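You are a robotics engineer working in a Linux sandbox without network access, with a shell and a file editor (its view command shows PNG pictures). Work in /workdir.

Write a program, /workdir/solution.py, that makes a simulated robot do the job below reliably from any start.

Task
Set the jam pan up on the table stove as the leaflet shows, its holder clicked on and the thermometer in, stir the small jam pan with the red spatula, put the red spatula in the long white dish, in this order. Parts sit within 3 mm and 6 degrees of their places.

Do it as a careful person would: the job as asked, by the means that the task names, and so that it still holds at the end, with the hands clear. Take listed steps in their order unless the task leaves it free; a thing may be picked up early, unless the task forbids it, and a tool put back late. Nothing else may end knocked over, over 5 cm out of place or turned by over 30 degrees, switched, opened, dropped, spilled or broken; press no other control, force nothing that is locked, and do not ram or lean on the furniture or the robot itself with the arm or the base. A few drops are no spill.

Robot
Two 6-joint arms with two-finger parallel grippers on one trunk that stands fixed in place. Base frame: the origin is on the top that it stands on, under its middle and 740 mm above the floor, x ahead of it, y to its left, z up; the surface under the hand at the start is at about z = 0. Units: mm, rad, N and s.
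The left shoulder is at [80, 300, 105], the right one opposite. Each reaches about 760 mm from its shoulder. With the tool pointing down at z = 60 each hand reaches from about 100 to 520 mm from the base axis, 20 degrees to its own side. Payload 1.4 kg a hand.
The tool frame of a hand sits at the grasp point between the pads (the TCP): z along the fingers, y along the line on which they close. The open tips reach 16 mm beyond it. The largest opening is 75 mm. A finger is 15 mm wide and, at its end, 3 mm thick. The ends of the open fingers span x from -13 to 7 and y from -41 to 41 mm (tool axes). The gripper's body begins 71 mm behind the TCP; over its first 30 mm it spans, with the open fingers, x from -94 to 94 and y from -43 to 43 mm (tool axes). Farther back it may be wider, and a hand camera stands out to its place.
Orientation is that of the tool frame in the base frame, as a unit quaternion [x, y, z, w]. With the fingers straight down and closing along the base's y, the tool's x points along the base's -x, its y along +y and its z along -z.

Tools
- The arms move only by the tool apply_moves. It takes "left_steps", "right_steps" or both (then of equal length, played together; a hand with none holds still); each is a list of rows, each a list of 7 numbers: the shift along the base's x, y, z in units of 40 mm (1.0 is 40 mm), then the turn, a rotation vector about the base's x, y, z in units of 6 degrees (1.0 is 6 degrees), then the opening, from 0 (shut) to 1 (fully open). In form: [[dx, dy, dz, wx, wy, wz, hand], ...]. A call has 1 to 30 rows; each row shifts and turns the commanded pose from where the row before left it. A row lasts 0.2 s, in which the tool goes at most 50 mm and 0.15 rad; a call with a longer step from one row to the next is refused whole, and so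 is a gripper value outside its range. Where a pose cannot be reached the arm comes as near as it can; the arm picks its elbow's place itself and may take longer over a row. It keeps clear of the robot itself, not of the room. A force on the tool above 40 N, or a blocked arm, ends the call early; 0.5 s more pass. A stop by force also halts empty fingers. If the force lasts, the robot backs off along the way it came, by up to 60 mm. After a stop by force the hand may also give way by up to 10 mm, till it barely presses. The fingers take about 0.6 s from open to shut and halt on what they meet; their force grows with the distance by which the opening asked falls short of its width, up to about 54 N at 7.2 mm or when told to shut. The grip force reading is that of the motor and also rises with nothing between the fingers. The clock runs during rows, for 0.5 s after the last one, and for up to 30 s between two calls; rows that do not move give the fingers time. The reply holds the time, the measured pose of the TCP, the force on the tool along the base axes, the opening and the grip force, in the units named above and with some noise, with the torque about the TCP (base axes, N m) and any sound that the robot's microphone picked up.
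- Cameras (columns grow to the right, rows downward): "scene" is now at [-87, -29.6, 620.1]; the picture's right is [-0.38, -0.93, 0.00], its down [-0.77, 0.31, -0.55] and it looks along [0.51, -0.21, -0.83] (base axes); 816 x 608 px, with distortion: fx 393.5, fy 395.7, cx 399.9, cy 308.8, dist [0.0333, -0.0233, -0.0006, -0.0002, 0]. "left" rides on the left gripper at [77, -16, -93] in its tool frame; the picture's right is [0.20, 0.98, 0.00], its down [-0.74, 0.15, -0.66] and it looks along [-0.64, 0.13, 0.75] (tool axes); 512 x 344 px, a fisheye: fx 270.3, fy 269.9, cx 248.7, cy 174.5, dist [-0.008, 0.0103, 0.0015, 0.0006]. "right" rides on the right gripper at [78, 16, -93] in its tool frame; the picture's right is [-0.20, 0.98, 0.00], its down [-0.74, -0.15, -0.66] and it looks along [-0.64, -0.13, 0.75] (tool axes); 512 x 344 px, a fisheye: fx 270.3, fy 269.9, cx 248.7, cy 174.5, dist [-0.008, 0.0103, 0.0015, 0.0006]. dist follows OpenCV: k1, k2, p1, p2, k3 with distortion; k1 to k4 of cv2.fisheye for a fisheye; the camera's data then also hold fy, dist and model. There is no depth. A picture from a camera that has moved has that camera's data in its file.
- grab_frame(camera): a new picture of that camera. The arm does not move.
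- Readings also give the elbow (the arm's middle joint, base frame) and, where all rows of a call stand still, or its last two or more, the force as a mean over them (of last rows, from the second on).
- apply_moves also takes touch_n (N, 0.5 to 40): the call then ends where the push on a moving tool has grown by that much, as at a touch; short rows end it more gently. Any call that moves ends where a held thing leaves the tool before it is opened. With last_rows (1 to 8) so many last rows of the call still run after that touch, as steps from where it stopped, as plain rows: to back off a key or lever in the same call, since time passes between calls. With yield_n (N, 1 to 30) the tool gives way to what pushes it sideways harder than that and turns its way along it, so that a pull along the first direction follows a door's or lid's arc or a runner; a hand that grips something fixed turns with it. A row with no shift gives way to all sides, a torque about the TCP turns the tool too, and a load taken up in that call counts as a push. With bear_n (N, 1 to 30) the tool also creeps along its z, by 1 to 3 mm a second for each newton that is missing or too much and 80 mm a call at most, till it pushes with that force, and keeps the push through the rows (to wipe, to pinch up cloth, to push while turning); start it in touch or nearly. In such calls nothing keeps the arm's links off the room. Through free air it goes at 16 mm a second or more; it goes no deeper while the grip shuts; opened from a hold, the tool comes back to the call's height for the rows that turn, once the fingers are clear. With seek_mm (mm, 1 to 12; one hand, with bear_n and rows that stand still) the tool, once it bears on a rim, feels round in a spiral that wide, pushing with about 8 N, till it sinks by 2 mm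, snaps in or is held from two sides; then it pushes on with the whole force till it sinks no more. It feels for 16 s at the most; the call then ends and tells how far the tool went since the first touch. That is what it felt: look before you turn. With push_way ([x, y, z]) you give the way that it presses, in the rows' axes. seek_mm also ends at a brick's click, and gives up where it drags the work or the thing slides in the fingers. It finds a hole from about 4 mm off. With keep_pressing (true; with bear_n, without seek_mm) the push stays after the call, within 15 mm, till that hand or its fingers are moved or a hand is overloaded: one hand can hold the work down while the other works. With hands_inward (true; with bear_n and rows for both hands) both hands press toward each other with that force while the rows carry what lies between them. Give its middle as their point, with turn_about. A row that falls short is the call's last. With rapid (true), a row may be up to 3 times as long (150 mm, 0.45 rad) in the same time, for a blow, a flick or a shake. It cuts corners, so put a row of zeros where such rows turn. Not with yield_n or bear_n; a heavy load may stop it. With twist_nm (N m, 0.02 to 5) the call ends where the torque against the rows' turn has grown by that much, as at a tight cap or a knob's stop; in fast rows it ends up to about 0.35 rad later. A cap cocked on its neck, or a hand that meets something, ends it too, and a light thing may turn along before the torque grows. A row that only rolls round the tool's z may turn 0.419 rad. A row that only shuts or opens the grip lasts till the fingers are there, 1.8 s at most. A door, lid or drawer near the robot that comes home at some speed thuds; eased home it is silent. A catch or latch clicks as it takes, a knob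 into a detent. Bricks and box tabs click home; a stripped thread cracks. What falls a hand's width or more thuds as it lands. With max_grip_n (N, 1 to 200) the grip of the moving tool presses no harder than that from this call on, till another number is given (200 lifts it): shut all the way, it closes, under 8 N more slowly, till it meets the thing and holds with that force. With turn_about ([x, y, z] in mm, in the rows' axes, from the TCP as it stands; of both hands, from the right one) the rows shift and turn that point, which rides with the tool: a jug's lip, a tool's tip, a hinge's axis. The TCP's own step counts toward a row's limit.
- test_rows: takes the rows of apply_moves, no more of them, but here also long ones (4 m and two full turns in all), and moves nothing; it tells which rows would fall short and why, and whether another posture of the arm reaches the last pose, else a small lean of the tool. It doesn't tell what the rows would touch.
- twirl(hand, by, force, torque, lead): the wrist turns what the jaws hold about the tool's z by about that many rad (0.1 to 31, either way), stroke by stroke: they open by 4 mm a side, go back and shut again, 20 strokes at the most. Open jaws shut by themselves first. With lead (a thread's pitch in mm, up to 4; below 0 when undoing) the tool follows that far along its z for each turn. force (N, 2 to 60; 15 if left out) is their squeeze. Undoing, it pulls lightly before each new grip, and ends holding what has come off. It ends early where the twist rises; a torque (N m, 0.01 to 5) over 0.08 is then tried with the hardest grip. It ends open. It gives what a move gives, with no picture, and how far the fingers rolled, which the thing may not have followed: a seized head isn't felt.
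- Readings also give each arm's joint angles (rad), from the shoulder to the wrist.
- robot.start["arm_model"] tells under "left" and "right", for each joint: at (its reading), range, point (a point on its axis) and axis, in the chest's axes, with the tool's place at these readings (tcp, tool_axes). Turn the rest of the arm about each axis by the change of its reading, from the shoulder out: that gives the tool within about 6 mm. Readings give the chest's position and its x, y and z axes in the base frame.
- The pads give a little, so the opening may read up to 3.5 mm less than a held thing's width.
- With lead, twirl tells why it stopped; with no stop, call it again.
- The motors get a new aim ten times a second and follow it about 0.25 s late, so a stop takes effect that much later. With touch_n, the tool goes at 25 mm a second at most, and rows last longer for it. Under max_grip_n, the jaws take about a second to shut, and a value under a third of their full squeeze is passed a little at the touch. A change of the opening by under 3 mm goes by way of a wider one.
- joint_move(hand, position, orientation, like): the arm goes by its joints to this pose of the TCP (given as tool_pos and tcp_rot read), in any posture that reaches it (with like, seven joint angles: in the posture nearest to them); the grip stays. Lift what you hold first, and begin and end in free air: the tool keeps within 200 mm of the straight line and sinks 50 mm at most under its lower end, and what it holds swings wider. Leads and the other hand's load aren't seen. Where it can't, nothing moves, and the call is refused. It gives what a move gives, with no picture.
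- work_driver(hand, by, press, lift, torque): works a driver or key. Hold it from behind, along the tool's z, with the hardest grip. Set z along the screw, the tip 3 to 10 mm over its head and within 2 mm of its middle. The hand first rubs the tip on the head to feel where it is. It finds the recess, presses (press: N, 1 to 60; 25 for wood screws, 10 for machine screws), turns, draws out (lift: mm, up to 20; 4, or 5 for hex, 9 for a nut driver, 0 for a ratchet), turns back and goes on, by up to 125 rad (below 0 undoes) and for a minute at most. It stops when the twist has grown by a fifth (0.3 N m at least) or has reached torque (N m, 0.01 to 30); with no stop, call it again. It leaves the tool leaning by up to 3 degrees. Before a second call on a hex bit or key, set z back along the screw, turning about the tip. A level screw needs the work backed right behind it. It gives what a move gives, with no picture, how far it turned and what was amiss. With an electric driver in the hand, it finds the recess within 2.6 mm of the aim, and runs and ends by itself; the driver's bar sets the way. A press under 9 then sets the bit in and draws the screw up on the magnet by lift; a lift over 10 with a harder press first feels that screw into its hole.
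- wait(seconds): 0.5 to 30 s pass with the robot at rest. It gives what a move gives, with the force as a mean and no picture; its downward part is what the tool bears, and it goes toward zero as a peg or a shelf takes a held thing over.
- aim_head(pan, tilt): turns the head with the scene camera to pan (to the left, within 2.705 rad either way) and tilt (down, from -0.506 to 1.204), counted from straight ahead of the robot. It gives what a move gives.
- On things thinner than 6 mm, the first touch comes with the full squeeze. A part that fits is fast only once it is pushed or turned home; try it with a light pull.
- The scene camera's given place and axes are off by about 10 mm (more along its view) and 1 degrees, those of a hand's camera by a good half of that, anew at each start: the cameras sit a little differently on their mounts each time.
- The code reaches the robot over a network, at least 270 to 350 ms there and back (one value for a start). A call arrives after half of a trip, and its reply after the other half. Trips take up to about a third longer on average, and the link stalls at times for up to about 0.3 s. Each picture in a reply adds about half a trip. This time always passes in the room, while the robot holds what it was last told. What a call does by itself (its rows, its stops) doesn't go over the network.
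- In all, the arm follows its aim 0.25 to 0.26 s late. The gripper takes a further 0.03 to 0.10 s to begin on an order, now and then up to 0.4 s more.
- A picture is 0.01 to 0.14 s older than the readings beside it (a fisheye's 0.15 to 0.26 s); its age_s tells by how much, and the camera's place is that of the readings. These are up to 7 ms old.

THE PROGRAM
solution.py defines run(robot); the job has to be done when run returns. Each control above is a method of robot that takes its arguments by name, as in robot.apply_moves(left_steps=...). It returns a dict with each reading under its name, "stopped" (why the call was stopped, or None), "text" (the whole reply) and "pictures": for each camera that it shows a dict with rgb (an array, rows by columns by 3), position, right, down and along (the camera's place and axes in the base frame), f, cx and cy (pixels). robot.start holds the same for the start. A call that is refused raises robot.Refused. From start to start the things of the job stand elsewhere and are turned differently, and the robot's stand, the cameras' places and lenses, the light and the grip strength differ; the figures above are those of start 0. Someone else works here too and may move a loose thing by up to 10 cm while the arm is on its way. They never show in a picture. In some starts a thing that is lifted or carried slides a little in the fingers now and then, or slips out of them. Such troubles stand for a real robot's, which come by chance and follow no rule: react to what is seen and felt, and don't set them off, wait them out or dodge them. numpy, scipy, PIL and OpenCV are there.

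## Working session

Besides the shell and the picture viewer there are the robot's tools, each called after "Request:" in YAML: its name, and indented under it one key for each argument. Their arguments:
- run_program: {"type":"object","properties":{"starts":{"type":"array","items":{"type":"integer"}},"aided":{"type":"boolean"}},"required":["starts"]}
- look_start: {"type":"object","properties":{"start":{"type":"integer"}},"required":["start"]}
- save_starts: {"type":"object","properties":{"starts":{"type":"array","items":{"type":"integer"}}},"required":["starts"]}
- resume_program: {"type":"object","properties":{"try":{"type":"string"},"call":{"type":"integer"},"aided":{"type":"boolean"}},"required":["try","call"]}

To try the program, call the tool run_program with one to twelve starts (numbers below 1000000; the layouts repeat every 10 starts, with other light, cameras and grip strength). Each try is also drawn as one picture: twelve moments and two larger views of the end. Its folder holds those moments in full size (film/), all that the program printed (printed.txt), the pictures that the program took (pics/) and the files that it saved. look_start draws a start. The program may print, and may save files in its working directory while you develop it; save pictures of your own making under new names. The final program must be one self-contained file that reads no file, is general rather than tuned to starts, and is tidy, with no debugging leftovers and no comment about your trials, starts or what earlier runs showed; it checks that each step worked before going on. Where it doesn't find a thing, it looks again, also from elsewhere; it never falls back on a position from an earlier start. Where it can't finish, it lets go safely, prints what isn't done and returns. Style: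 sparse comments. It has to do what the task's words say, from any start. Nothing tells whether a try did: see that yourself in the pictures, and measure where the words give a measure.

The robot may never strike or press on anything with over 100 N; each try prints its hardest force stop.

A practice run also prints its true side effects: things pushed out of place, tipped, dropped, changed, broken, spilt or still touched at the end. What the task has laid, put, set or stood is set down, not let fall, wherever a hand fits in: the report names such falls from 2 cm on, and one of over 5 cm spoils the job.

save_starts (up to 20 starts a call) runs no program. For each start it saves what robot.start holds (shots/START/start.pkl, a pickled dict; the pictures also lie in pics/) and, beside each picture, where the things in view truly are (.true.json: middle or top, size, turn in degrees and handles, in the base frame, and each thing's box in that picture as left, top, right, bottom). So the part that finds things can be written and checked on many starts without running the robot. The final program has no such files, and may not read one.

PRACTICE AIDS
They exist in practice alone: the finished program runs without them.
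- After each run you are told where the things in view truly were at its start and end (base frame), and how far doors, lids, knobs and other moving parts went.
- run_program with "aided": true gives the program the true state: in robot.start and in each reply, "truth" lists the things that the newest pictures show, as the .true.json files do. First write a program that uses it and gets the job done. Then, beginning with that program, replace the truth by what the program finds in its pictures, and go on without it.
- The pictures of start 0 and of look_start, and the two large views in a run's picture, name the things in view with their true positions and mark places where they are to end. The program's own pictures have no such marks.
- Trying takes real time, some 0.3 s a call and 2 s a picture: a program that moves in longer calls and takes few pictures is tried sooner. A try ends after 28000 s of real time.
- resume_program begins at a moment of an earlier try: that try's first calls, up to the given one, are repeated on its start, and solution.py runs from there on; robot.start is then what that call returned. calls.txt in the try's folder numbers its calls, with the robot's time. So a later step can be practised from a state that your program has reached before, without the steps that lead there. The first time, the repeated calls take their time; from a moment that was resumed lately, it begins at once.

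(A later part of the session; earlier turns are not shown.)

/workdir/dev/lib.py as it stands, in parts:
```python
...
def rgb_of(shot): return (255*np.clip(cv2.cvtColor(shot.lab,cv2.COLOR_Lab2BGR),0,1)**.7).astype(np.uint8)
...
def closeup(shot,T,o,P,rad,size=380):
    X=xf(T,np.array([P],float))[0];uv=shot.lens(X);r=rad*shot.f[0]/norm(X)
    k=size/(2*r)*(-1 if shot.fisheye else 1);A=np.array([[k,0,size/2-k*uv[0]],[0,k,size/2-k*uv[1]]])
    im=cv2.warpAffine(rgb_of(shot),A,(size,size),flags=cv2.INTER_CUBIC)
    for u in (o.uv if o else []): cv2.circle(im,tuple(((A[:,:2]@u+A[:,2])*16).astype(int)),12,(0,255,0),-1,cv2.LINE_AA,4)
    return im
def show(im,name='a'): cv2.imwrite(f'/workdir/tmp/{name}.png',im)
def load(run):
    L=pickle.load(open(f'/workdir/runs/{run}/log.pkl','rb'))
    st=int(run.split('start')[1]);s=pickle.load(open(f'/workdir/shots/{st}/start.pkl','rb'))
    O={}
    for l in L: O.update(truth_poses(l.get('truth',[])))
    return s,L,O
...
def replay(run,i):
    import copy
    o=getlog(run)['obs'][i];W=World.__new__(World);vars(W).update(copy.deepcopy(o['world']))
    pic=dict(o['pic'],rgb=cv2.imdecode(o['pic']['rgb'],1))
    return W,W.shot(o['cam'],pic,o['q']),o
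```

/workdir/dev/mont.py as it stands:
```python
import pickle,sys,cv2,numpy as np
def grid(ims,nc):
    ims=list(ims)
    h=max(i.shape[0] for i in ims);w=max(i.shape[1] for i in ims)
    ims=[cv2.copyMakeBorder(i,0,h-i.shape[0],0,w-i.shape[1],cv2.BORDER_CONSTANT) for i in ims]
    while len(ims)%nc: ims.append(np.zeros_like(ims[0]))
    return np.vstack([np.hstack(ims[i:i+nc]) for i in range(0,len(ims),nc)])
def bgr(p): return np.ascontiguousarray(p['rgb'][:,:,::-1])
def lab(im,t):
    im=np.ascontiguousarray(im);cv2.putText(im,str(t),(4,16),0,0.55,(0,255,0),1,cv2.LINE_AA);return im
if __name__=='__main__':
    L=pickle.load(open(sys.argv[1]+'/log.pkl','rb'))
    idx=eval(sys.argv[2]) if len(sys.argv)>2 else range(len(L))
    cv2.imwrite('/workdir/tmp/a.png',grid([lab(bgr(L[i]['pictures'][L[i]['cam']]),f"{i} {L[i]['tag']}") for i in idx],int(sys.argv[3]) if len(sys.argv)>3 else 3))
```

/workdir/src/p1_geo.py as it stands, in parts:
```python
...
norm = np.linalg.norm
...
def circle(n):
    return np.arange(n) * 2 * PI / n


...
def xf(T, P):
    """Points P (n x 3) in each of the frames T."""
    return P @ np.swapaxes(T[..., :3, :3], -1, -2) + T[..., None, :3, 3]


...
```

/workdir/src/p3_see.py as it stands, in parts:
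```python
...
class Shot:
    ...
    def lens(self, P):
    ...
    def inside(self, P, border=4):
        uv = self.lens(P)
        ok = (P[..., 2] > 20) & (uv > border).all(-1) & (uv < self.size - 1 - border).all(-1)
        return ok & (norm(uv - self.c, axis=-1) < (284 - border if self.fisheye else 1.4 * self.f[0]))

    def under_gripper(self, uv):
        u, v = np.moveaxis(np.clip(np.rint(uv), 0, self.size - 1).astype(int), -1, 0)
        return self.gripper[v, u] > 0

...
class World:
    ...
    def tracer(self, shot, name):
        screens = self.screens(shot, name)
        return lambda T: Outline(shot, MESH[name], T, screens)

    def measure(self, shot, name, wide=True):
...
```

```bash
cd /workdir && cat src/p6_move.py src/p7_job.py
```

```text
# Moving

FRICTION, FRICTION_PER_LOAD = np.radians([[0.48, 0.45, 0.52, 0.72, 0.82, 0.82], [0, 0.08, 0.08, 0.2, 0, 0]])
STIFFNESS = np.array([80, 75, 100, 9, 10, 10])
# This change of posture hardly moves the tool, so the least noise in the aim shows in it.
STRETCH = np.radians([0, 1, -2, 1, 0, 0])
LEAST_STEP = np.radians([0.03, 0.04, 0.04, 0.06, 0.08, 0.15])


class Arm:
    """One arm. Its joints are soft and sticky, so each is led by learnt shares of offset, friction and load."""

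    def __init__(self, robot, world, hand):
        self.robot, self.world, self.hand = robot, world, hand
        self.aim, self.jaws = fk(hand, world.q[hand]), 75.0
        self.lead = np.tile([0.0, 1, 1], (6, 1))
        self.doubt = np.diag(6 * [0.3 * DEG, 0.3, 0.3]) ** 2
        self.bearing, self.heard = 0.0, ""

    def play(self, aims, **options):
        rows = []
        for T in aims:
            step = np.r_[(T - self.aim)[:3, 3] / 40, six(T @ inv(self.aim))[3:] / (6 * DEG)]
            parts = int(max(norm(step[:3]) / 1.24, norm(step[3:]) / 1.42)) + 1
            rows += [(step / parts).tolist() + [float(self.jaws / 75)]] * parts
            self.aim = T
        for first in range(0, len(rows), 30):
            try:
                reply = self.robot.apply_moves(**{self.hand + "_steps": rows[first:first + 30]}, **options)
            except self.robot.Refused as refusal:
                self.halt(refusal)
            self.world.read(reply)
            self.heard += reply["text"]
            if reply["stopped"]:
                self.halt(reply["stopped"])

    def halt(self, reason):
        """Takes the present pose for the aim after a call that ended early."""
        self.aim = fk(self.hand, self.world.q[self.hand])
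        self.doubt[:, 0, 0] += DEG ** 2
        raise Trouble(f"the {self.hand} arm stopped: {reason}")

    def resistance(self, q, way):
        """For each joint: a unit offset, and the angles lost to friction and to the force on the hand's load."""
        world, riders = self.world, self.world.riders(self.hand)
        at = xf(world.local[riders[0]], MESH[riders[0]].middle)[0] if riders else np.zeros(3)
        load = torques(self.hand, q, [(6, self.bearing, at)])
        friction = FRICTION + FRICTION_PER_LOAD * np.abs(load + torques(self.hand, q, LINK_WEIGHTS))
        return np.c_[np.ones(6), friction * way, -load / STIFFNESS]

    def follow(self, path, pace=1.0, free=True):
        """Goes through postures and comes to rest on the last; free tells that nothing is touched."""
        world, hand = self.world, self.hand
        path = np.vstack([world.posture(hand), path])
        path = np.concatenate(np.linspace(path[:-1], path[1:], 5, axis=1))
        steps = np.diff(fk(hand, path), axis=0)
        effort = np.r_[0, np.max([norm(steps[:, :3, 3], axis=1) / 44, norm(steps[:, :3, :3], axis=(1, 2)) / 0.19,
                                  np.abs(np.diff(path, axis=0)).max(1) / 0.2], 0).cumsum()] / pace
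        calls = int(effort[-1] / 22) + 1
        count = int(effort[-1] / calls + min(effort[-1], 2)) + 1
        speeds = np.minimum(np.arange(1, count + 1), np.arange(count, 0, -1)).clip(0, 3)
        for call in range(calls):
            at = (call + speeds.cumsum() / speeds.sum()) * effort[-1] / calls
            self.drive(np.array([np.interp(at, effort, column) for column in path.T]).T, free)

    def drive(self, postures, free):
        world, hand = self.world, self.hand
        before, at, way, aims = world.q[hand], world.posture(hand), np.zeros(6), []
        for q in postures:
            going = np.abs(q - at) > LEAST_STEP
            way[going], at[going] = np.sign(q - at)[going], q[going]
            motors = at - world.bend(hand, at - world.bend(hand, at)) + BACKLASH * way
            motors = np.where(way == 0, before, motors)
            terms = self.resistance(q, way)
            aims.append(motors + np.sum(self.lead * terms, 1))
        aims = np.clip(aims + aims[-1:], Q_LOW + 0.005, Q_HIGH - 0.005)
        self.play(fk(hand, aims))
        self.last = before, motors, way, aims
        if free:
            self.learn(motors - world.q[hand], terms, np.abs(motors - before).max())

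    def learn(self, shortfall, terms, distance):
        self.doubt += np.diag(6 * [DEG, 1, 0.3]) ** 2 * (0.03 ** 2 + 0.12 ** 2 * min(distance / 0.4, 1))
        moved = terms[:, 1] != 0
        H = (np.eye(6)[:, :, None] * terms).reshape(6, 18)[moved]
        noise = np.eye(len(H)) * (0.07 * DEG) ** 2 + 0.2 ** 2 * np.outer(STRETCH[moved], STRETCH[moved])
        gain = self.doubt @ H.T @ np.linalg.inv(H @ self.doubt @ H.T + noise)
        self.lead += (gain @ shortfall[moved].clip(-2 * DEG, 2 * DEG)).reshape(6, 3)
        self.lead[:, 1:] = self.lead[:, 1:].clip(0.4, 2.5)
        self.doubt -= gain @ H @ self.doubt

    def nudge(self, T):
        """Makes a small correction, with a run-up that sets the sticking joints sliding."""
        self.drive(self.world.reach(self.hand, T)[0] - np.outer([0.8, 0.8, 0.8, 0.4, 0], STRETCH), True)

    def glide(self, T, pace=0.4, free=True):
        """Goes to a true tool pose in a straight line."""
        here = self.world[self.hand]
        path, margin = self.world.reach(self.hand, here @ twist(np.linspace(0, six(inv(here) @ T), 7)[1:]))
        if margin.min() < -0.2:
            raise Trouble(f"the {self.hand} arm does not reach")
        self.follow(path, pace, free)

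    def grip(self, opening, force=200):
        self.jaws = opening
        self.play([self.aim], max_grip_n=force)


# The job

CAMERAS = ("scene", *SIDE)
SURVEY = np.radians([(-20, -18, 98, 80, 95, 20), (5, -10, 90, 80, 90, 0), (30, -18, 98, 80, 85, -20)])
# base: what a part's place is on; rise: from how high it goes down into it; press: how far beyond it is aimed.
Seat = namedtuple("Seat", "base poses costs rise press")
SEATS = {
    "crown": Seat("stove", lifted(PLATE), 0, 21, 2),
    "lid": Seat("crown", shift(z=10.2) @ turn(UP, circle(24)), 0, 11, 1.5),
    "support": Seat("stove", shift(z=PLATE) @ turn(UP, circle(4) + PI / 4), 0, 8, 2),
    "pan": Seat("stove", lifted(PLATE + 35.4), 0, 12, 2),
    "holder": Seat("pan", shift(0, 71.3) @ lifted(58.7), 0, 21, 2),
    "thermometer": Seat("holder", shift(0, -6.35, -54.7) @ turn(UP, circle(2)), [0, 12], 90, 1)}

UPRIGHT = shift(0, -5, 10) @ turn(UP, circle(24))
LAID = np.array([turn(UP, way) @ turn(X_AXIS, pitch * DEG) @ LYING @ turn(UP, face + roll * DEG) @ shift(z=-125)
                 for way, pitch, face, roll in product((PI / 2, -PI / 2), (2, 4), (0, PI), range(-30, 31, 10))])
LAID_HEIGHTS = DISH_FLOOR + 1.5 - xf(LAID, MESH["spatula"].corners)[..., 2].min(1)
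LAID = shift(z=LAID_HEIGHTS) @ LAID


def apart(A, B, points, weights=(1, 1, 1)):
    return norm((xf(A, points) - xf(B, points)) * weights, axis=-1).max(-1)


class Cook:
    def __init__(self, robot):
        self.robot, self.world = robot, World(robot.start)
        self.planner = Planner(self.world)
        self.arms = {hand: Arm(robot, self.world, hand) for hand in SIDE}

    def picture(self, camera):
        return self.robot.grab_frame(camera=camera)["pictures"][camera]

    def snap(self, camera):
        return self.world.shot(camera, self.picture(camera))

    def look(self, cameras, names):
        """Measures things in new pictures; gives those that were seen."""
        return {name for camera in cameras for name in self.world.observe(self.snap(camera), names)}

    def travel(self, hand, q):
        self.arms[hand].follow(self.planner.route(hand, q), 0.45 if "pan" in self.world.riders(hand) else 1)

    def approach(self, hand, T, watched=None):
        """Brings a hand to a pose; the other one makes room, and turns its camera on a point to be watched."""
        world, planner, other = self.world, self.planner, OTHER[hand]
        q = planner.within_limits(hand, world.reach(hand, T)[0])
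        way = np.linspace(world.posture(hand), q, 7)[1:]
        if not world.riders(other) and planner.freedom(other, way)(world.posture(other)[None])[0] < 35:
            self.travel(other, planner.lookout(other, T[:3, 3], way, False))
        self.travel(hand, q)
        if watched is not None:
            self.arms[other].jaws = 75
            self.travel(other, planner.lookout(other, watched))

    def survey(self):
        world, views = self.world, []
        for hand, arm in self.arms.items():
            arm.glide(shift(z=25) @ world[hand], free=False)
        for posture in SURVEY:
            for hand in SIDE:
                self.travel(hand, posture)
            views += [(camera, self.picture(camera), dict(world.q)) for camera in CAMERAS]
        for camera in CAMERAS:
            pictures = [picture for source, picture, _ in views if source == camera]
            world.gains[camera] = white_balance(pictures)
            if camera in SIDE:
                world.find_mount(camera, pictures)
        shots = [world.shot(*view) for view in views]
        for name in list(MESH)[:5]:
            locate(world, shots[::3], name, PARTS[name].rests)
        for shot in shots:
            world.observe(world.recall(shot))
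        for name in MESH:
            if name not in world.local:
                locate(world, shots, name, PARTS[name].rests)
        review(world, shots, MESH)
        for name in MESH:
            if name not in world.local:
                self.search(name)
        self.planner.map_room()

    def search(self, name):
        """Looks for a thing, first near where it was, then from other places and everywhere."""
        world, shots = self.world, []
        former = {name: world[name]} if name in world.local else {}
        near = world.middle(name) * [1, 1, 0] if former else None
        for attempt in range(5):
            near = near if attempt < 3 else None
            for hand in SIDE:
                if attempt and not world.riders(hand):
                    point = [380, 300 * SIDE[hand] + RANDOM.uniform(-350, 350), 0] if near is None else near
                    self.arms[hand].jaws = 75
                    self.travel(hand, self.planner.lookout(hand, point + RANDOM.normal(0, 30, 3) + 100 * UP))
            shots = shots[-3:] + [self.snap(camera) for camera in CAMERAS]
            if locate(world, shots, name, PARTS[name].rests, near):
                return review(world, shots, [name], former)
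        raise Trouble(f"the {name} is nowhere to be seen")

    def recover(self, trouble):
        """Gets the hands free after a mishap, and finds what has gone astray."""
        world = self.world
        lost = [trouble.name] if isinstance(trouble, Lost) else []
        self.planner.meetings.clear()
        for hand, arm in self.arms.items():
            for name in world.riders(hand)[:1]:
                world.loosen(name, 6, 12)
                if name in self.look([hand, "scene"], [name]) or world.opening[hand] > 1.5:
                    lost = [other for other in lost if other != name]
                else:
                    world.attach(name, None, 0, 0)
                    arm.bearing = 0
                    arm.grip(75)
                    lost = [name]
        for name in lost:
            self.search(name)
        self.planner.map_room()

    def persist(self, step, *arguments):
        for attempt in range(6):
            try:
                if attempt:
                    self.recover(last)
                return step(*arguments)
            except Trouble as trouble:
                last = trouble
        raise last

    def steer(self, hand, target, look, points, tolerance, weights=(1, 1, 1)):
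        """Moves and looks by turns till points on the tool are where a target pose has them."""
        for attempt in range(8):
            if attempt == 0 or error > tolerance * (1 + 0.12 * attempt):
                self.arms[hand].glide(target())
                look()
                error = apart(self.world[hand], target(), points, weights)
            else:
                return
        raise Trouble(f"the {hand} hand does not settle")

    def sight(self, names, cameras, helpers=()):
        """Looks with some cameras, and with the others too till all named things have been seen."""
        missing = set(names) - self.look(cameras, [*names, *helpers])
        for camera in CAMERAS:
            if missing and camera not in cameras:
                missing -= self.look([camera], [*names, *helpers])
        if missing:
            raise Lost(min(missing, key=names.index))

    def take(self, name, hand, k):
        world, arm, grip = self.world, self.arms[hand], GRIPS[name]
        giver, tips = world.holder_of(name), np.array([(0, -20, 12), (0, 20, 12)])

        def look():
            self.sight([name], [hand])

        def target(back):
            return lambda: world[name] @ grip.grasps[k] @ shift(z=-back)

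        arm.jaws = min(grip.widths[k] + 22, 75)
        self.approach(hand, target(55)())
        look()
        if apart(world[hand], target(55)(), tips) > 30:
            return
        self.steer(hand, target(25), look, tips, 2.5)
        self.steer(hand, target(0), look, tips, 1.2)
        arm.grip(0, grip.force)
        if abs(world.opening[hand] + 1.5 - grip.widths[k]) > 4.5:
            self.release(hand, grip.opening)
            raise Trouble(f"the fingers missed the {name}")
        world.attach(name, hand, 1.5, 2)
        if giver:
            self.release(giver)
        else:
            arm.bearing = grip.weight
            arm.glide(shift(z=30) @ world[hand], 0.3)
        world.loosen(name, 1, 2)
        look()

    def release(self, hand, opening=None):
        arm = self.arms[hand]
        arm.grip(opening or min(self.world.opening[hand] + 20, 75))
        arm.glide(self.world[hand] @ BACK_OFF)

    def put(self, name, hand, base, place, rise, press, tolerance):
        """Sets a held thing down at a place on a base."""
        world, arm = self.world, self.arms[hand]
        skin = MESH[name].skin
        heights = xf(place, skin)[:, 2]
        foot = skin[heights < heights.min() + 12]
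        watched = xf(world[base] @ place, foot).mean(0) + rise * UP if name in ("pan", "thermometer") and base else None

        def look():
            world.loosen(name, 0.3, 0.3)
            self.sight([name, base or name], [hand] if watched is None else [hand, OTHER[hand]],
                       ["stove", "pan"] if base in ("holder", "crown") else [])

        def target(height):
            return lambda: shift(z=height) @ world[base] @ place @ inv(world.local[name])

        self.approach(hand, target(rise + 15)(), watched)
        world.loosen(name, 1, 1)
        look()
        self.steer(hand, target(rise), look, xf(world.local[name], foot), tolerance, (1, 1, 0.4))
        arm.heard = ""
        arm.glide(target(-press)(), 0.25, False)
        if base == "pan":
            self.click(arm, target(-press)())
        look()
        arm.bearing = 0
        arm.glide(world[hand], free=False)
        world.attach(name, base, 1, 2)
        self.release(hand)
        look()

    def click(self, arm, T):
        for newtons in (5, 9, 12, 15, 18, 22, 26):
            if "snap" not in arm.heard and "click" not in arm.heard:
                arm.bearing = -newtons
                arm.glide(T, free=False)

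    def bring(self, name, goal, afterwards=None):
        """Takes a thing and changes grasps till a goal is in reach; gives the hand and the goal's index."""
        for _ in range(12):
            kind, hand, k, place = self.planner.plan(name, goal(), afterwards)
            if kind == "finish":
                return hand, k
            if kind == "take":
                self.take(name, hand, k)
            elif kind == "rest":
                self.put(name, hand, None, place, 12, 3, 4)
            else:
                self.approach(hand, place @ inv(self.world.local[name]))
                self.take(name, OTHER[hand], k)
        raise Trouble(f"the {name} does not come into the right grasp")

    def fit(self, name):
        world, seat = self.world, SEATS[name]
        hand, k = self.bring(name, lambda: Places(world[seat.base] @ seat.poses, seat.costs, lifted(0, seat.rise + 10)))
        self.put(name, hand, seat.base, seat.poses[k], seat.rise, seat.press, 0.9)

    def in_dish(self):
        return Places(self.world["dish"] @ LAID, 0.15 * (LAID_HEIGHTS - 10), lifted(0, 30))

    def stir(self):
        world, skin = self.world, MESH["spatula"].skin
        sweep = shift([30, -30, 0, 0, 0], [0, 0, 30, -30, 0], [0, 0, 0, 0, 90])
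        hand, k = self.bring("spatula", lambda: Places(world["pan"] @ UPRIGHT, 0, sweep), self.in_dish())
        arm = self.arms[hand]

        def tool(offset):
            return world["pan"] @ offset @ UPRIGHT[k] @ inv(world.local["spatula"])

        def look():
            self.sight(["spatula", "pan"], [OTHER[hand], "scene"], ["stove"])

        self.approach(hand, tool(shift(z=90)), world.middle("pan") + 70 * UP)
        world.loosen("spatula", 1, 2)
        look()
        self.steer(hand, lambda: tool(shift(z=70)), look, xf(world.local["spatula"], skin[skin[:, 2] < 10]), 3)
        angles, radii = circle(24), np.arange(16, 60, 2)
        offsets = shift(np.outer(np.cos(angles), radii), np.outer(np.sin(angles), radii), 50)
        room = self.planner.clearance(xf_balls(world["pan"] @ offsets @ UPRIGHT[k], dots(skin)), ["spatula"])
        reach = gaussian_filter1d(1.0 * radii[np.argmin(room > 14, 1)], 1, mode="wrap")
        ring = tool(shift(reach * np.cos(angles), reach * np.sin(angles)))
        arm.glide(tool(shift()), free=False)
        arm.follow(np.tile(self.planner.within_limits(hand, world.reach(hand, ring)[0]), (6, 1)), 0.4, False)
        arm.glide(tool(shift()), free=False)
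        arm.glide(tool(shift(z=90)))

    def lay(self):
        hand, k = self.bring("spatula", self.in_dish)
        self.put("spatula", hand, "dish", LAID[k], 18, 0, 3)


def run(robot):
    cook = Cook(robot)
    cook.survey()
    for name in SEATS:
        cook.persist(cook.fit, name)
    cook.persist(cook.stir)
    cook.persist(cook.lay)
```

```bash
cd /workdir && cat dev/mk.py dev/tail.py dev/p.sh dev/ev.py dev/ed.py; cat dev/lib.py; cat dev/v.py dev/z.py; ls; ls -d tries/* 2>/dev/null | tail -30
```

```text
"""mk.py [stop=NAME] [resume=RUN:NAME] | final"""
import sys,glob
src=''.join(open(f).read() for f in sorted(glob.glob('/workdir/src/p*.py')))
a=dict(x.split('=') for x in sys.argv[1:] if '=' in x)
if 'final' not in sys.argv:
    order=['crown','lid','support','pan','holder','thermometer','stir','lay']
    res,skip=None,[]
    if 'resume' in a:
        r,n=a['resume'].split(':');res=f'/workdir/runs/{r}/state_{n}.pkl';skip=order[:order.index(n)]
        import pickle;print('call',pickle.load(open(res,'rb'))[3])
    src+=open('/workdir/dev/tail.py').read()+f"STOP={a.get('stop')!r}\nRESUME={res!r}\nSKIP={skip!r}\n"
    if 'extra' in a: src+=open('/workdir/dev/'+a['extra']).read()
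compile(src,'s','exec');open('/workdir/solution.py','w').write(src);print(src.count('\n'),'lines')


# ---- development harness ----
import pickle, copy, time, traceback, sys, os
np.set_printoptions(precision=1, suppress=True, linewidth=200)
TRUE={'stove':('table stove',[0,-6,35.5]),'crown':('brass burner crown',[0,1,8]),'lid':('small burner lid',[0,0,8]),'support':('pan support',[0,0,21.5]),
   'pan':('small jam pan',[0,2.5,37.5]),'holder':('thermometer holder',[0,0,16]),'thermometer':('sugar thermometer',[0,0,102.5]),'spatula':('red spatula',[0,0,125])}
def sixd(T): return six(T)*[1,1,1,1/DEG,1/DEG,1/DEG]
class Spy:
    def __init__(s, robot):
        s.r, s.start, s.Refused, s.n, s.t, s.truth = robot, robot.start, robot.Refused, 0, 0, {}
    def __getattr__(s, name):
        def call(**k):
            s.n += 1
            r = getattr(s.r, name)(**k)
            s.t = r.get('time', s.t)
            if name == 'grab_frame':
                s.truth.update({t['name']: t for t in r.get('truth', [])})
            else:
                s.reply = r
                odd = [l for l in r['text'].split('\n') if l.split(':')[0] not in KNOWN and 'joints allow' not in l and 'mean force' not in l]
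                if odd or r['stopped']: say('  TEXT', r['stopped'], ' | '.join(odd)[:400])
            return r
        return call
KNOWN = set()
LOG = {'obs': [], 'drive': []}
def say(*a): print('%d %.0f' % (SPY.n, SPY.t), *a, flush=True)
def hook(cls, name):
    def deco(f):
        old = getattr(cls, name)
        setattr(cls, name, lambda self, *a, **k: f(old, self, *a, **k))
    return deco
@hook(World, 'shot')
def _(old, W, camera, picture, q=None):
    LOG['obs'].append(dict(n=SPY.n, cam=camera, world=copy.deepcopy(W), truth=list(SPY.truth.values()), q=q, pic=dict(picture, rgb=cv2.imencode('.png', picture['rgb'])[1])))
    return old(W, camera, picture, q)
@hook(World, 'observe')
def _(old, W, shot, names=None):
    before = {n: W.relative(shot.camera, n)[0] for n in W.things()}
    seen = old(W, shot, names)
    if names and len(names) < 9:
        LOG['obs'][-1]['names'] = list(names)
        say('    see#%d' % (len(LOG['obs']) - 1), shot.camera[:-7], *['%s %.2f/%.2f d%.1f' % (n[:5], merit(n, seen[n]), seen[n].share, apart(before[n], W.relative(shot.camera, n)[0], MESH[n].skin)) if n in seen else n[:5] + ' --' for n in dict.fromkeys(names)])
    return seen
@hook(Arm, 'drive')
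def _(old, A, postures, free):
    lead = A.lead.copy()
    old(A, postures, free)
    W, h = A.world, A.hand
    LOG['drive'].append(dict(n=SPY.n, hand=h, last=A.last, q=W.q[h], lead=lead, free=free, bearing=A.bearing, yielding=-A.resistance(postures[-1], np.zeros(6))[:, 2], F=np.r_[SPY.reply[h + '_force'], SPY.reply[h + '_torque']]))
    say('    go', h[0], len(postures), W[h][:3, 3].round(), 'off', (W[h] - W.tool(h, postures[-1]))[:3, 3], 'dq', np.array2string((W.q[h] - A.last[1]) / DEG * 100, precision=0), 'F', SPY.reply[h + '_force'], 'op', W.opening[h])
@hook(Arm, 'grip')
def _(old, A, *a):
    old(A, *a); say('   grip', A.hand, a, A.world.opening[A.hand], SPY.reply[A.hand + '_finger_force'])
@hook(Planner, 'plan')
def _(old, P, name, *a):
    r = old(P, name, *a); say('PLAN', name, r[:3], '%.1f' % P.total); return r
@hook(Cook, 'steer')
def _(old, C, hand, target, *a, **k):
    n = SPY.n
    try: return old(C, hand, target, *a, **k)
    finally: say('  steer', SPY.n - n, 'calls', sixd(inv(C.world[hand]) @ target()))
def report(C, only=None):
    W = C.world
    for n, s in SEATS.items():
        if W.parent.get(n) == s.base and only in (n, None): say(' SEAT', n, min((sixd(inv(W[s.base] @ S) @ W[n]) for S in s.poses), key=norm))
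def save_state(C, tag):
    if os.path.exists('state_%s.pkl' % tag): return
    arms = {h: {k: v for k, v in vars(a).items() if k != 'robot'} for h, a in C.arms.items()}
    pickle.dump((C.world.__dict__, {k: v for k, v in vars(C.planner).items() if k in ('first', 'unknown')}, {h: {k: v for k, v in a.items() if k != 'world'} for h, a in arms.items()}, SPY.n, SPY.first), open('state_%s.pkl' % tag, 'wb'))
    say('STATE', tag, 'cpu %.0f' % time.process_time())
@hook(Cook, 'fit')
def _(old, C, name):
    if name in SKIP: return
    save_state(C, name)
    if name == STOP: raise KeyboardInterrupt
    old(C, name); report(C, name)
for _n in ('stir', 'lay'):
    @hook(Cook, _n)
    def _(old, C, name=_n):
        if name in SKIP: return
        save_state(C, name)
        if name == STOP: raise KeyboardInterrupt
        old(C); report(C)
@hook(Cook, 'recover')
def _(old, C, trouble):
    say('TROUBLE', trouble); old(C, trouble)
@hook(Cook, 'search')
def _(old, C, name):
    old(C, name); say('FOUND', name, sixd(C.world[name]))
@hook(Cook, 'survey')
def _(old, C):
    if not RESUME: return old(C)
    w, p, arms, SPY.n, _ = STATE
    vars(C.world).update(w); vars(C.planner).update(p); C.planner.map_room()
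    for h in SIDE: vars(C.arms[h]).update(arms[h])
real_run = run
def run(robot):
    global SPY, STATE
    SPY = Spy(robot)
    if RESUME:
        STATE = pickle.load(open(RESUME, 'rb')); SPY.start = STATE[-1]
    SPY.first = SPY.start
    KNOWN.update(SPY.start)
    try: real_run(SPY)
    except KeyboardInterrupt: pass
    except Exception: traceback.print_exc(file=sys.stdout)
    finally:
        for o in LOG['obs']: o['world'] = vars(o['world'])
        pickle.dump(LOG, open('log.pkl', 'wb')); say('END cpu %.0f' % time.process_time()); print(' ' * 2500)
#!/bin/bash
# p.sh run [from-pattern]
f=$(ls -d /workdir/runs/$1*|head -1)/printed.txt
sed -n "/${2:-STATE}/,\$p" $f | sed 's/  */ /g; s/\[ /[/g; s/\.\([] ]\)/\1/g; s/np.int64//' | grep -v -e '^ *[~^]*$' -e 'File "sol' -e 'setattr(cls' -e 'real_run' | cut -c1-${W:-220}
"""ev.py run...: believed minus true offset of each part from its base, at the looks of its put"""
from lib import *
def mid(W,n): return xf(W[n],np.array([TRUE[n][1]],float))[0]
for run in sys.argv[1:]:
  L=getlog(run);print(run)
  obs=L['obs']
  for i,o in enumerate(obs[:-1]):
    names=o.get('names',[])
    if len(names)<2 or names[0] not in SEATS or names[0]==names[1]: continue
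    n,b=names[:2]
    if any(p.get('names',[])==names and p['world']['parent'][n] in SIDE for p in obs[i+(3 if n in('pan','thermometer') else 2):][:1]): continue
    if n in('pan','thermometer') and obs[i+1]['n']==o['n']+1: continue
    W=World.__new__(World);vars(W).update(obs[i+1]['world']);W2,sh,_=replay(run,i);W2.observe(sh,names);W=W2
    tr={t['name']:t for t in o['truth']};A,B=tr[TRUE[n][0]],tr[TRUE[b][0]]
    true=np.array(A['centre'])-B['centre']
    print(' ',i,n[:5],W.parent[n],'true',true,'yaw',(A['yaw']-B['yaw']+180)%360-180,'tilt',A['tilt'],'err',(mid(W,n)-mid(W,b)-true).round(1),'yaw %.1f'%(wrap(heading(W[n])-heading(W[b])-(A['yaw']-B['yaw'])*DEG)/DEG))
def edit(f,*pairs):
    f='/workdir/src/'+f;s=open(f).read()
    for a,b in zip(pairs[::2],pairs[1::2]):
        if isinstance(a,tuple):
            i=s.index(a[0]);j=s.index(a[1],i) if a[1] else len(s);s=s[:i]+b+s[j:]
        else:
            assert s.count(a)==1,(s.count(a),a);s=s.replace(a,b)
    open(f,'w').write(s)
import os
os.environ['OMP_NUM_THREADS']='1';os.environ['OPENBLAS_NUM_THREADS']='1'
import glob,pickle,sys,time,json
for f in sorted(glob.glob('/workdir/src/p*.py')): exec(compile(open(f).read(),f,'exec'))
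from mont import grid,bgr,lab as label
cv2.setNumThreads(1)
np.set_printoptions(precision=2,suppress=True,linewidth=190)
TRUE={'stove':('table stove',[0,-6,35.5]),'crown':('brass burner crown',[0,1,8]),'lid':('small burner lid',[0,0,8]),'support':('pan support',[0,0,21.5]),
   'pan':('small jam pan',[0,2.5,37.5]),'holder':('thermometer holder',[0,0,16]),'thermometer':('sugar thermometer',[0,0,102.5]),'spatula':('red spatula',[0,0,125]),
   'tool board':('tool board',[0,0,20]),'pan board':('pan board',[0,0,5]),'dish':('stove dish',[0,0,4])}
def truth_poses(tr):
    tr={t['name']:t for t in tr};out={}
    for n,(name,c) in TRUE.items():
        if name not in tr: continue
        t=tr[name]
        if n=='dish': out[n]=shift(*t['top'][:2])@turn(UP,t['yaw']*DEG);continue
        p=np.array(t['centre'],float);p[2]=np.mean(t['foot_top_z'])
        R=rot([0,0,(t['yaw']+45*(n=='support'))*DEG])@rot([t['tilt']*DEG*(1 if n=='holder' else -1),0,0])
        out[n]=pose(R,p-R@c)
    return out
def sixd(T): return six(T)*[1,1,1,1/DEG,1/DEG,1/DEG]
def rgb_of(shot): return (255*np.clip(cv2.cvtColor(shot.lab,cv2.COLOR_Lab2BGR),0,1)**.7).astype(np.uint8)
def overlay(W,shot,k=2,names=None):
    im=cv2.resize(rgb_of(shot),None,fx=k,fy=k,interpolation=cv2.INTER_CUBIC)
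    for n in names or W.things():
        o=W.tracer(shot,n)(W.relative(shot.camera,n)[0])
        for u in (o.uv+.5)*k-.5: cv2.circle(im,tuple((u*16).astype(int)),8,(0,255,0),-1,cv2.LINE_AA,4)
    return im
def closeup(shot,T,o,P,rad,size=380):
    X=xf(T,np.array([P],float))[0];uv=shot.lens(X);r=rad*shot.f[0]/norm(X)
    k=size/(2*r)*(-1 if shot.fisheye else 1);A=np.array([[k,0,size/2-k*uv[0]],[0,k,size/2-k*uv[1]]])
    im=cv2.warpAffine(rgb_of(shot),A,(size,size),flags=cv2.INTER_CUBIC)
    for u in (o.uv if o else []): cv2.circle(im,tuple(((A[:,:2]@u+A[:,2])*16).astype(int)),12,(0,255,0),-1,cv2.LINE_AA,4)
    return im
def show(im,name='a'): cv2.imwrite(f'/workdir/tmp/{name}.png',im)
def load(run):
    L=pickle.load(open(f'/workdir/runs/{run}/log.pkl','rb'))
    st=int(run.split('start')[1]);s=pickle.load(open(f'/workdir/shots/{st}/start.pkl','rb'))
    O={}
    for l in L: O.update(truth_poses(l.get('truth',[])))
    return s,L,O
_logs={}
def getlog(run):
    run=glob.glob(f'/workdir/runs/{run}*')[0] if not os.path.exists(f'/workdir/runs/{run}') else f'/workdir/runs/{run}'
    if run not in _logs: _logs.clear();_logs[run]=pickle.load(open(run+'/log.pkl','rb'))
    return _logs[run]
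def replay(run,i):
    import copy
    o=getlog(run)['obs'][i];W=World.__new__(World);vars(W).update(copy.deepcopy(o['world']))
    pic=dict(o['pic'],rgb=cv2.imdecode(o['pic']['rgb'],1))
    return W,W.shot(o['cam'],pic,o['q']),o
"""v.py run i[:name] ...  overlay (whole picture or close-up on a thing; raw + fitted)"""
from lib import *
ims=[]
for a in sys.argv[2:]:
    i,*n=a.split(':');W,sh,o=replay(sys.argv[1],int(i))
    if not n:
        im=overlay(W,sh,1.5 if sh.fisheye else 768/816);im=im[:516] 
        ims.append(label(im,a));continue
    n=n[0];T,_,S=W.relative(sh.camera,n);f=W.measure(sh,n)
    print(a,o['cam'],'sd',np.sqrt(np.diag(S))*[1,1,1,57,57,57],f and ('merit %.2f score %.2f border %.2f count %d share %.2f'%(merit(n,f),f.score,f.border,f.count,f.share),sixd(inv(T)@f.T)))
    T=f.T if f else T
    im=np.hstack([closeup(sh,T,x,MESH[n].middle,MESH[n].radius*1.3,384) for x in (None,W.tracer(sh,n)(T))])
    ims.append(label(im,a))
h=max(im.shape[0] for im in ims);ims=[np.pad(im,((0,h-im.shape[0]),(0,768-im.shape[1]),(0,0))) for im in ims]
if len(ims)>1 and len(ims)%2: ims.append(0*ims[0])
show(np.vstack([np.hstack(ims[i:i+2]) for i in range(0,len(ims),2)]))
"""z.py run name scale i i i : raw close-ups round a thing (i suffixed with o: overlay)"""
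from lib import *
run,n,k=sys.argv[1:4];ims=[]
for a in sys.argv[4:]:
    r,a=a.split('/') if '/' in a else (run,a)
    W,sh,o=replay(r,int(a.rstrip('o')));T=W.relative(sh.camera,n)[0]
    ims.append(label(closeup(sh,T,W.tracer(sh,n)(T) if 'o' in a else None,MESH[n].middle,MESH[n].radius*float(k),400),a))
while len(ims)%3 and len(ims)>3: ims.append(0*ims[0])
show(np.vstack([np.hstack(ims[i:i+3]) for i in range(0,len(ims),3)]))
dev
pics
runs
shots
solution.py
src
start0
tmp
```

```bash
cd /workdir && ls runs | tail -12; python - <<'E'
import json,glob
for s in (0,1):
  for t in json.load(open(glob.glob(f'shots/{s}/**/*scene.true.json',recursive=True)[0])):
    if any(k in t['name'] for k in ('jam pan','holder','thermo','spatula','support')): print({k:v for k,v in t.items() if k!='box'})
E
dev/p.sh 011*start1 'STATE pan' | sed -n '1,60p'
```

```text
008_start1
009_start1
009_start2
009_start4
010_start4
011_start0
011_start1
011_start4
012_start1
013_start1
014_start1
015_start1
115 205 STATE pan cpu 57
115 205 PLAN pan ('take', 'left', (27)) 1.5
116 211 go l 18 [395 393 118] off [-0.1 -0.8 -1.2] dq [13 27 -14 20 4 3] F [-1.3, -0.1, -0.9] op 25.7
117 211 see#52 left pan 1.18/0.64 d1.2
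118 213 go l 4 [402 407 94] off [-0.1 0.5 0.9] dq [1 -34 30 -35 19 -9] F [-1.8, 0.1, -0.9] op 25.7
119 213 see#53 left pan 1.13/0.57 d1.2
119 213 steer 2 calls [0.1 -0.3 0.3 0.1 0.5 0 ]
120 216 go l 3 [409 417 72] off [-0.3 -0.4 0.6] dq [-8 -19 7 7 -25 24] F [-1.6, -0.2, 0.0] op 25.7
121 216 see#54 left pan 1.02/0.50 d0.2
121 216 steer 2 calls [-0.1 -0.5 0.6 -0.1 -0.2 0.3]
122 218 grip left (0, 200) 4.6 52.7
123 221 go l 5 [406 417 98] off [-2.4 -0.9 -3.6] dq [4 47 0 61 -7 2] F [0.1, 0.0, -7.8] op 4.6
124 221 see#55 left pan 0.98/0.49 d5.6
124 221 PLAN pan ('finish', 'left', (0)) 0.4
125 224 go r 4 [257 -77 271] off [1.4 -0.4 1 ] dq [-25 -0 -17 -6 -9 -25] F [-0.2, 0.4, -1.3] op 72.4
126 229 go l 17 [391 251 204] off [-1.4 1.1 1.3] dq [15 -17 -18 53 58 -8] F [1.2, -0.6, -4.5] op 4.6
127 234 go l 17 [321 92 179] off [-0.2 0.9 -0.3] dq [-19 -12 18 -1 -22 -12] F [0.6, 0.1, -6.3] op 4.6
128 238 go r 9 [260 -105 135] off [0.8 -0.2 -1.6] dq [10 32 -20 5 48 7] F [1.4, -1.0, 0.0] op 75.1
129 238 see#56 left pan 1.12/0.51 d3.2 stove --
130 238 see#57 right pan 0.55/0.86 d3.4 stove 1.43/0.38 d12.2
131 241 go l 2 [326 97 167] off [0.5 0.8 -0.5] dq [-8 4 4 -2 14 -4] F [-0.5, 1.5, -6.9] op 4.6
132 241 see#58 left pan 1.08/0.50 d0.2 stove --
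133 241 see#59 right pan 0.63/0.93 d3.1 stove 1.12/0.54 d0.9
134 244 go l 1 [323 95 166] off [-1.1 -0.8 -1.3] dq [30 8 19 -2 22 26] F [-1.4, -0.1, -8.3] op 4.6
135 244 see#60 left pan 1.12/0.51 d0.2 stove --
136 244 see#61 right pan 0.74/0.91 d1.6 stove 1.13/0.55 d0.3
137 247 go l 1 [325 96 167] off [0.8 1 -0.7] dq [-24 9 3 -1 5 -8] F [-0.4, 0.0, -7.6] op 4.6
138 247 see#62 left pan 1.13/0.52 d0.1 stove --
139 247 see#63 right pan 0.65/0.93 d0.5 stove 1.20/0.52 d0.2
140 250 go l 1 [324 96 167] off [-0.2 0.7 -0.6] dq [-14 -2 10 13 -32 -18] F [-2.1, 0.8, -7.6] op 4.6
141 250 see#64 left pan 1.12/0.51 d0.1 stove --
142 250 see#65 right pan 0.71/0.93 d0.9 stove 1.19/0.52 d0.2
143 253 go l 1 [324 95 168] off [-0.3 -0.1 0.1] dq [3 -5 3 0 -6 -10] F [0.7, -0.1, -6.8] op 4.6
144 253 see#66 left pan 1.08/0.50 d0.3 stove --
145 253 see#67 right pan 0.68/0.93 d0.7 stove 1.21/0.53 d0.2
145 253 steer 15 calls [0.9 0.1 0 -0 0.1 -0.1]
146 256 go l 3 [324 95 159] off [-0.1 -0 4.8] dq [-8 -29 -68 59 -11 -5] F [0.3, -1.1, -4.1] op 4.6
147 256 see#68 left pan 1.16/0.52 d0.3 stove --
148 256 see#69 right pan 0.73/0.93 d0.2 stove 1.14/0.53 d0.1
149 259 go l 1 [322 97 158] off [-1.1 1.8 -0.9] dq [13 9 -0 63 47 -45] F [-0.5, -0.6, -3.8] op 4.6
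150 260 grip left (24.6,) 24.6 0.0
151 263 go l 5 [307 111 199] off [0.6 -1.7 1.4] dq [7 14 -37 -3 -30 -20] F [0.5, 0.4, -0.1] op 24.6
152 263 see#70 left pan 1.22/0.59 d3.2 stove --
153 263 see#71 right pan 0.69/0.94 d1.2 stove 1.18/0.53 d0.2
153 263 SEAT pan [2.6 -0.6 1 0.3 -0.1 -0.7]
153 263 STATE holder cpu 63
153 263 PLAN holder ('take', 'right', (3)) 14.5
154 267 go l 7 [168 26 235] off [0.4 0.5 0.9] dq [-4 -3 -21 18 18 -5] F [-1.7, 0.6, -1.2] op 24.6
155 272 go r 14 [211 -219 112] off [-1.2 0.5 0.2] dq [-6 12 -14 31 -49 -33] F [0.8, -1.0, 0.5] op 58.1
156 272 see#72 right holde 1.49/1.00 d1.1
157 274 go r 4 [219 -220 83] off [0 -0.6 -0.1] dq [-28 -6 7 -1 -6 12] F [-1.1, -0.2, -0.9] op 58.1
158 274 see#73 right holde 1.25/1.00 d0.8
158 274 steer 2 calls [0.1 1 0.1 -0 -0.1 -0.5]
159 277 go r 3 [225 -219 58] off [0.2 -0.2 -0.3] dq [-4 13 -3 -2 -5 -13] F [0.7, 1.0, 0.3] op 58.1
160 277 see#74 right holde 1.12/1.00 d1.0
160 277 steer 2 calls [-0.1 -0.1 -0.8 -0.1 -0 0.1]
161 280 grip right (0, 200) 35.4 52.8
162 282 go r 5 [225 -219 87] off [0.9 0.6 -0.1] dq [15 11 -5 -22 -5 -3] F [0.8, 0.4, -0.6] op 35.4
163 282 see#75 right holde 1.02/0.83 d0.5
163 282 PLAN holder ('rest', 'right', (87)) 13.5Traceback (most recent call last):
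  File "<stdin>", line 4, in <module>
  File "<stdin>", line 4, in <genexpr>
TypeError: string indices must be integers, not 'str'
```

```bash
cd /workdir && python - <<'E'
import json,glob
for s in (0,):
  J=json.load(open(glob.glob(f'shots/{s}/**/*scene.true.json',recursive=True)[0]))
  for t in [v for v in J.values() if isinstance(v,list)][0]:
    if any(k in t['name'] for k in ('jam pan','holder','thermo','spatula')): print({k:v for k,v in t.items() if 'box' not in k})
E
cd dev && python v.py 011_start1 67 70
```

```text
{'name': 'small jam pan', 'centre': [471.0, 72.0, 48.0], 'size': [227.0, 160.0, 75.0], 'yaw': -91.0, 'tilt': 0, 'foot_top_z': [10.0, 85.0]}
{'name': 'sugar thermometer', 'centre': [368.0, -687.0, 28.0], 'size': [30.0, 12.0, 205.0], 'yaw': -88.0, 'tilt': 90, 'foot_top_z': [22.0, 34.0]}
{'name': 'thermometer holder', 'centre': [246.0, -511.0, 40.0], 'size': [36.0, 28.0, 32.0], 'yaw': -88.0, 'tilt': 4, 'foot_top_z': [23.0, 57.0]}
{'name': 'red spatula', 'centre': [358.0, -602.0, 28.0], 'size': [52.0, 10.0, 250.0], 'yaw': -88.0, 'tilt': 91, 'foot_top_z': [22.0, 35.0]}
```

View /workdir/tmp/a.png

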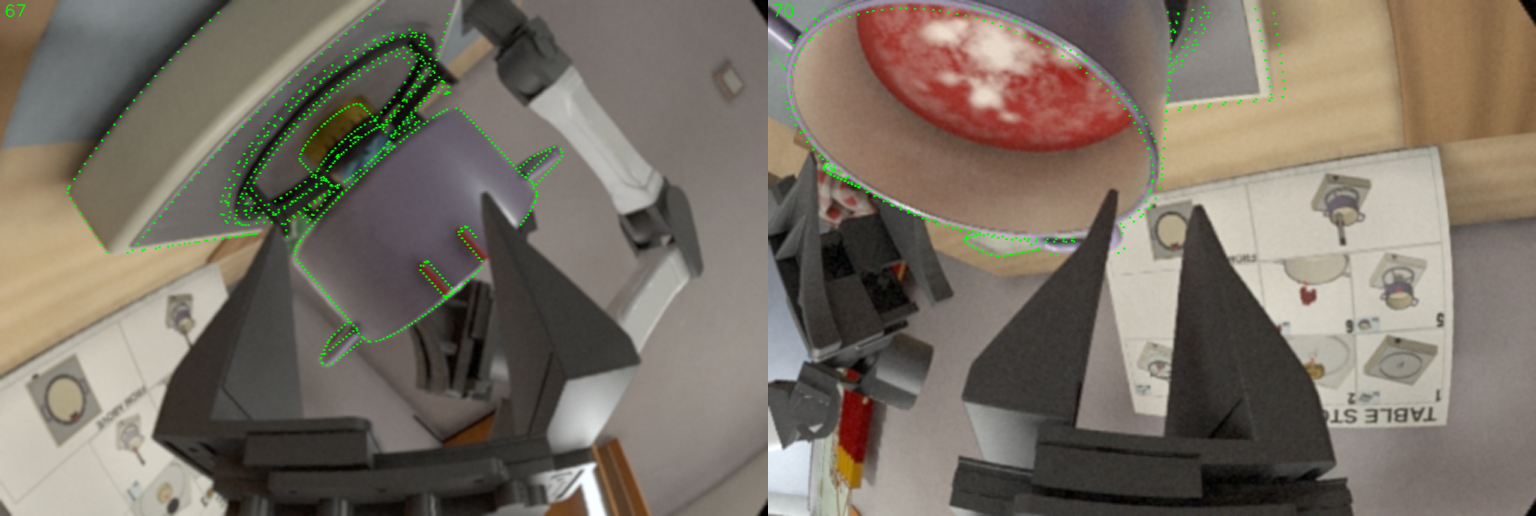

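```bash
cd /workdir && for s in 1 4 0; do dev/p.sh 011*start$s 'STATE crown' | grep -e 'see#.*stove' | head -12 | cut -c1-70 | awk 'NR%4==1'; done; cd dev; cat > /tmp/c.py <<'E'
from lib import *
ims=[]
for r,i in (('011_start1',int(sys.argv[1])),('011_start4',int(sys.argv[2]))):
  W,sh,o=replay(r,i);f=W.measure(sh,'stove');T=f.T
  ol=W.tracer(sh,'stove')(T)
  P=np.c_[93*np.cos(circle(36)),93*np.sin(circle(36)),np.full(36,57)];Q=xf(T,P)
  ok=sh.inside(Q,25)&~sh.under_gripper(sh.lens(Q));P=P[ok];d=norm(Q[ok],axis=1)
  ims.append(np.hstack([closeup(sh,T,x,p,22,380) for p in (P[d.argmin()],P[d.argmax()]) for x in (None,ol)]))
show(np.vstack(ims))
E
PYTHONPATH=. python /tmp/c.py 17 17
```

```text
35 87 see#16 right crown 0.79/0.89 d0.4 stove 0.63/0.62 d4.5
43 98 see#20 right crown 0.70/0.88 d0.1 stove 0.76/0.50 d1.0
75 145 see#34 right lid 0.46/0.74 d0.1 crown 0.96/0.54 d0.3 stove 1.03
28 76 see#13 right crown 0.88/0.85 d0.4 stove 0.87/0.54 d3.0
53 114 see#24 right lid 0.84/0.75 d0.4 crown 1.05/0.68 d0.7 stove 0.89
74 153 see#32 right suppo 1.14/0.73 d0.1 stove 1.16/0.67 d1.0
39 96 see#18 right crown 0.58/1.00 d0.5 stove 0.94/0.53 d1.7
47 108 see#22 right crown 0.57/0.95 d0.1 stove 0.98/0.48 d0.4
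66 140 see#30 right lid 0.67/0.77 d0.1 crown 1.05/0.51 d0.2 stove 0.99Traceback (most recent call last):
  File "/tmp/c.py", line 1, in <module>
    from lib import *
  File "/workdir/dev/lib.py", line 4, in <module>
    for f in sorted(glob.glob('/workdir/src/p*.py')): exec(compile(open(f).read(),f,'exec'))
                                                      ~~~~^^^^^^^^^^^^^^^^^^^^^^^^^^^^^^^^^^
  File "/workdir/src/p1_geo.py", line 8, in <module>
    import cv2
ModuleNotFoundError: No module named 'cv2'
```

View /workdir/tmp/a.png

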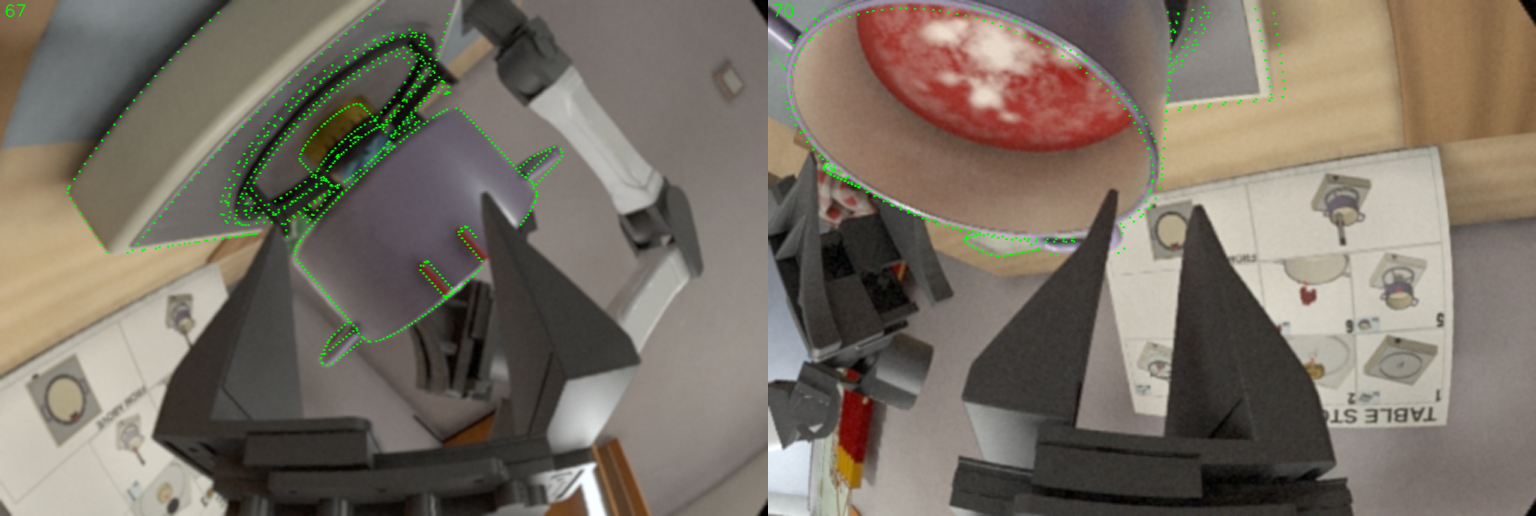

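```bash
cd /workdir/dev; cp /tmp/c.py c.py; python c.py 20 13 && echo ok
```

```text
ok
```

View /workdir/tmp/a.png

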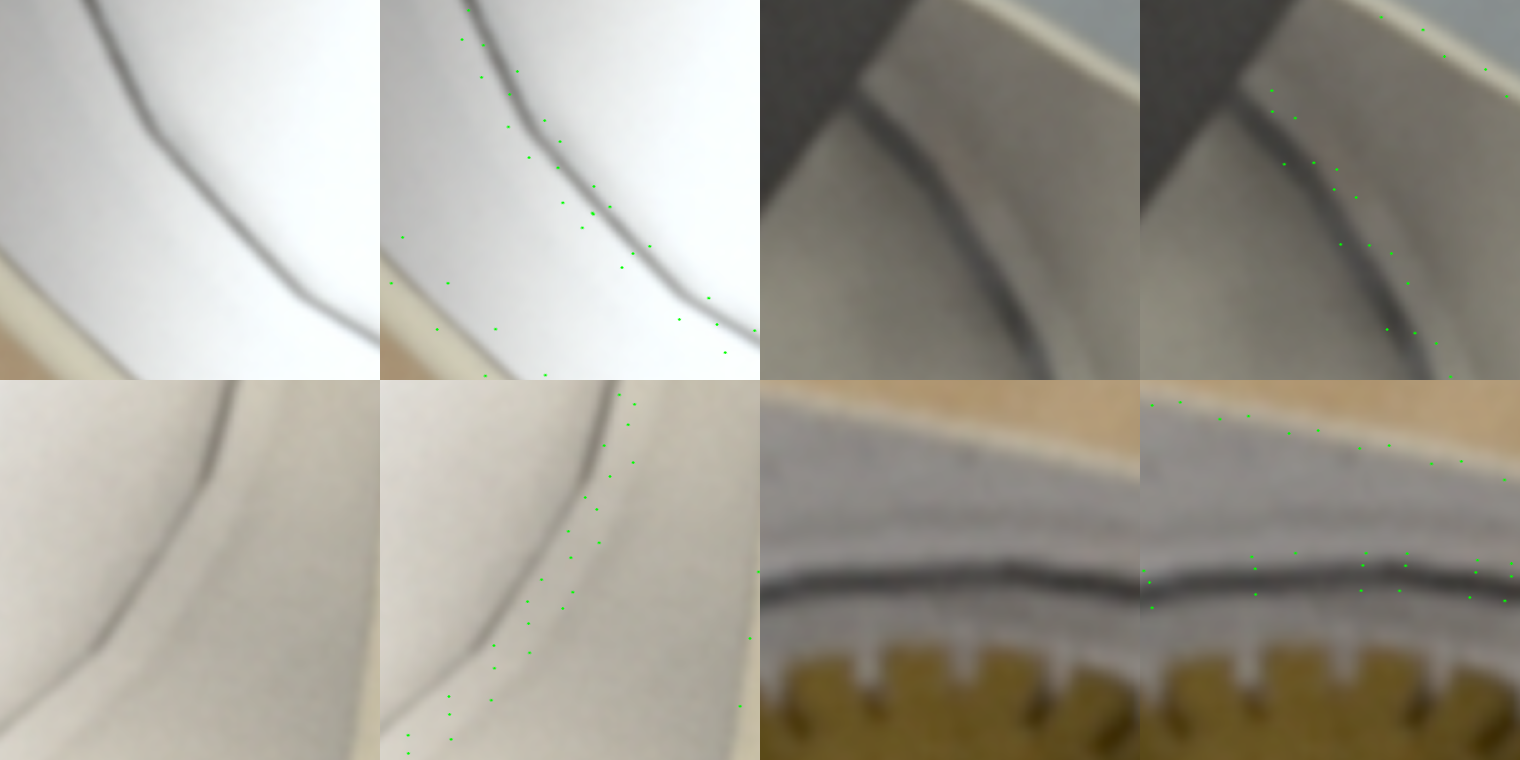

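```bash
cd /workdir/dev; cat > c.py <<'E'
from lib import *
ims=[]
for r,i in (('011_start1',20),('011_start4',13),('011_start0',18),('011_start1',34),('011_start4',24)):
  W,sh,o=replay(r,i);f=W.measure(sh,'stove');T=f.T
  a,rr=np.meshgrid(circle(1440),np.arange(84,100,.2))
  Q=xf(T,np.dstack([rr*np.cos(a),rr*np.sin(a),57.3+0*a]))
  im=cv2.remap(rgb_of(sh),np.float32(sh.lens(Q)),None,cv2.INTER_CUBIC)
  im[:6,::60]=(0,0,255);im[30,::10]=(0,255,0);ims.append(im)
show(np.vstack(ims))
E
python c.py
```

```text
(no output)
```

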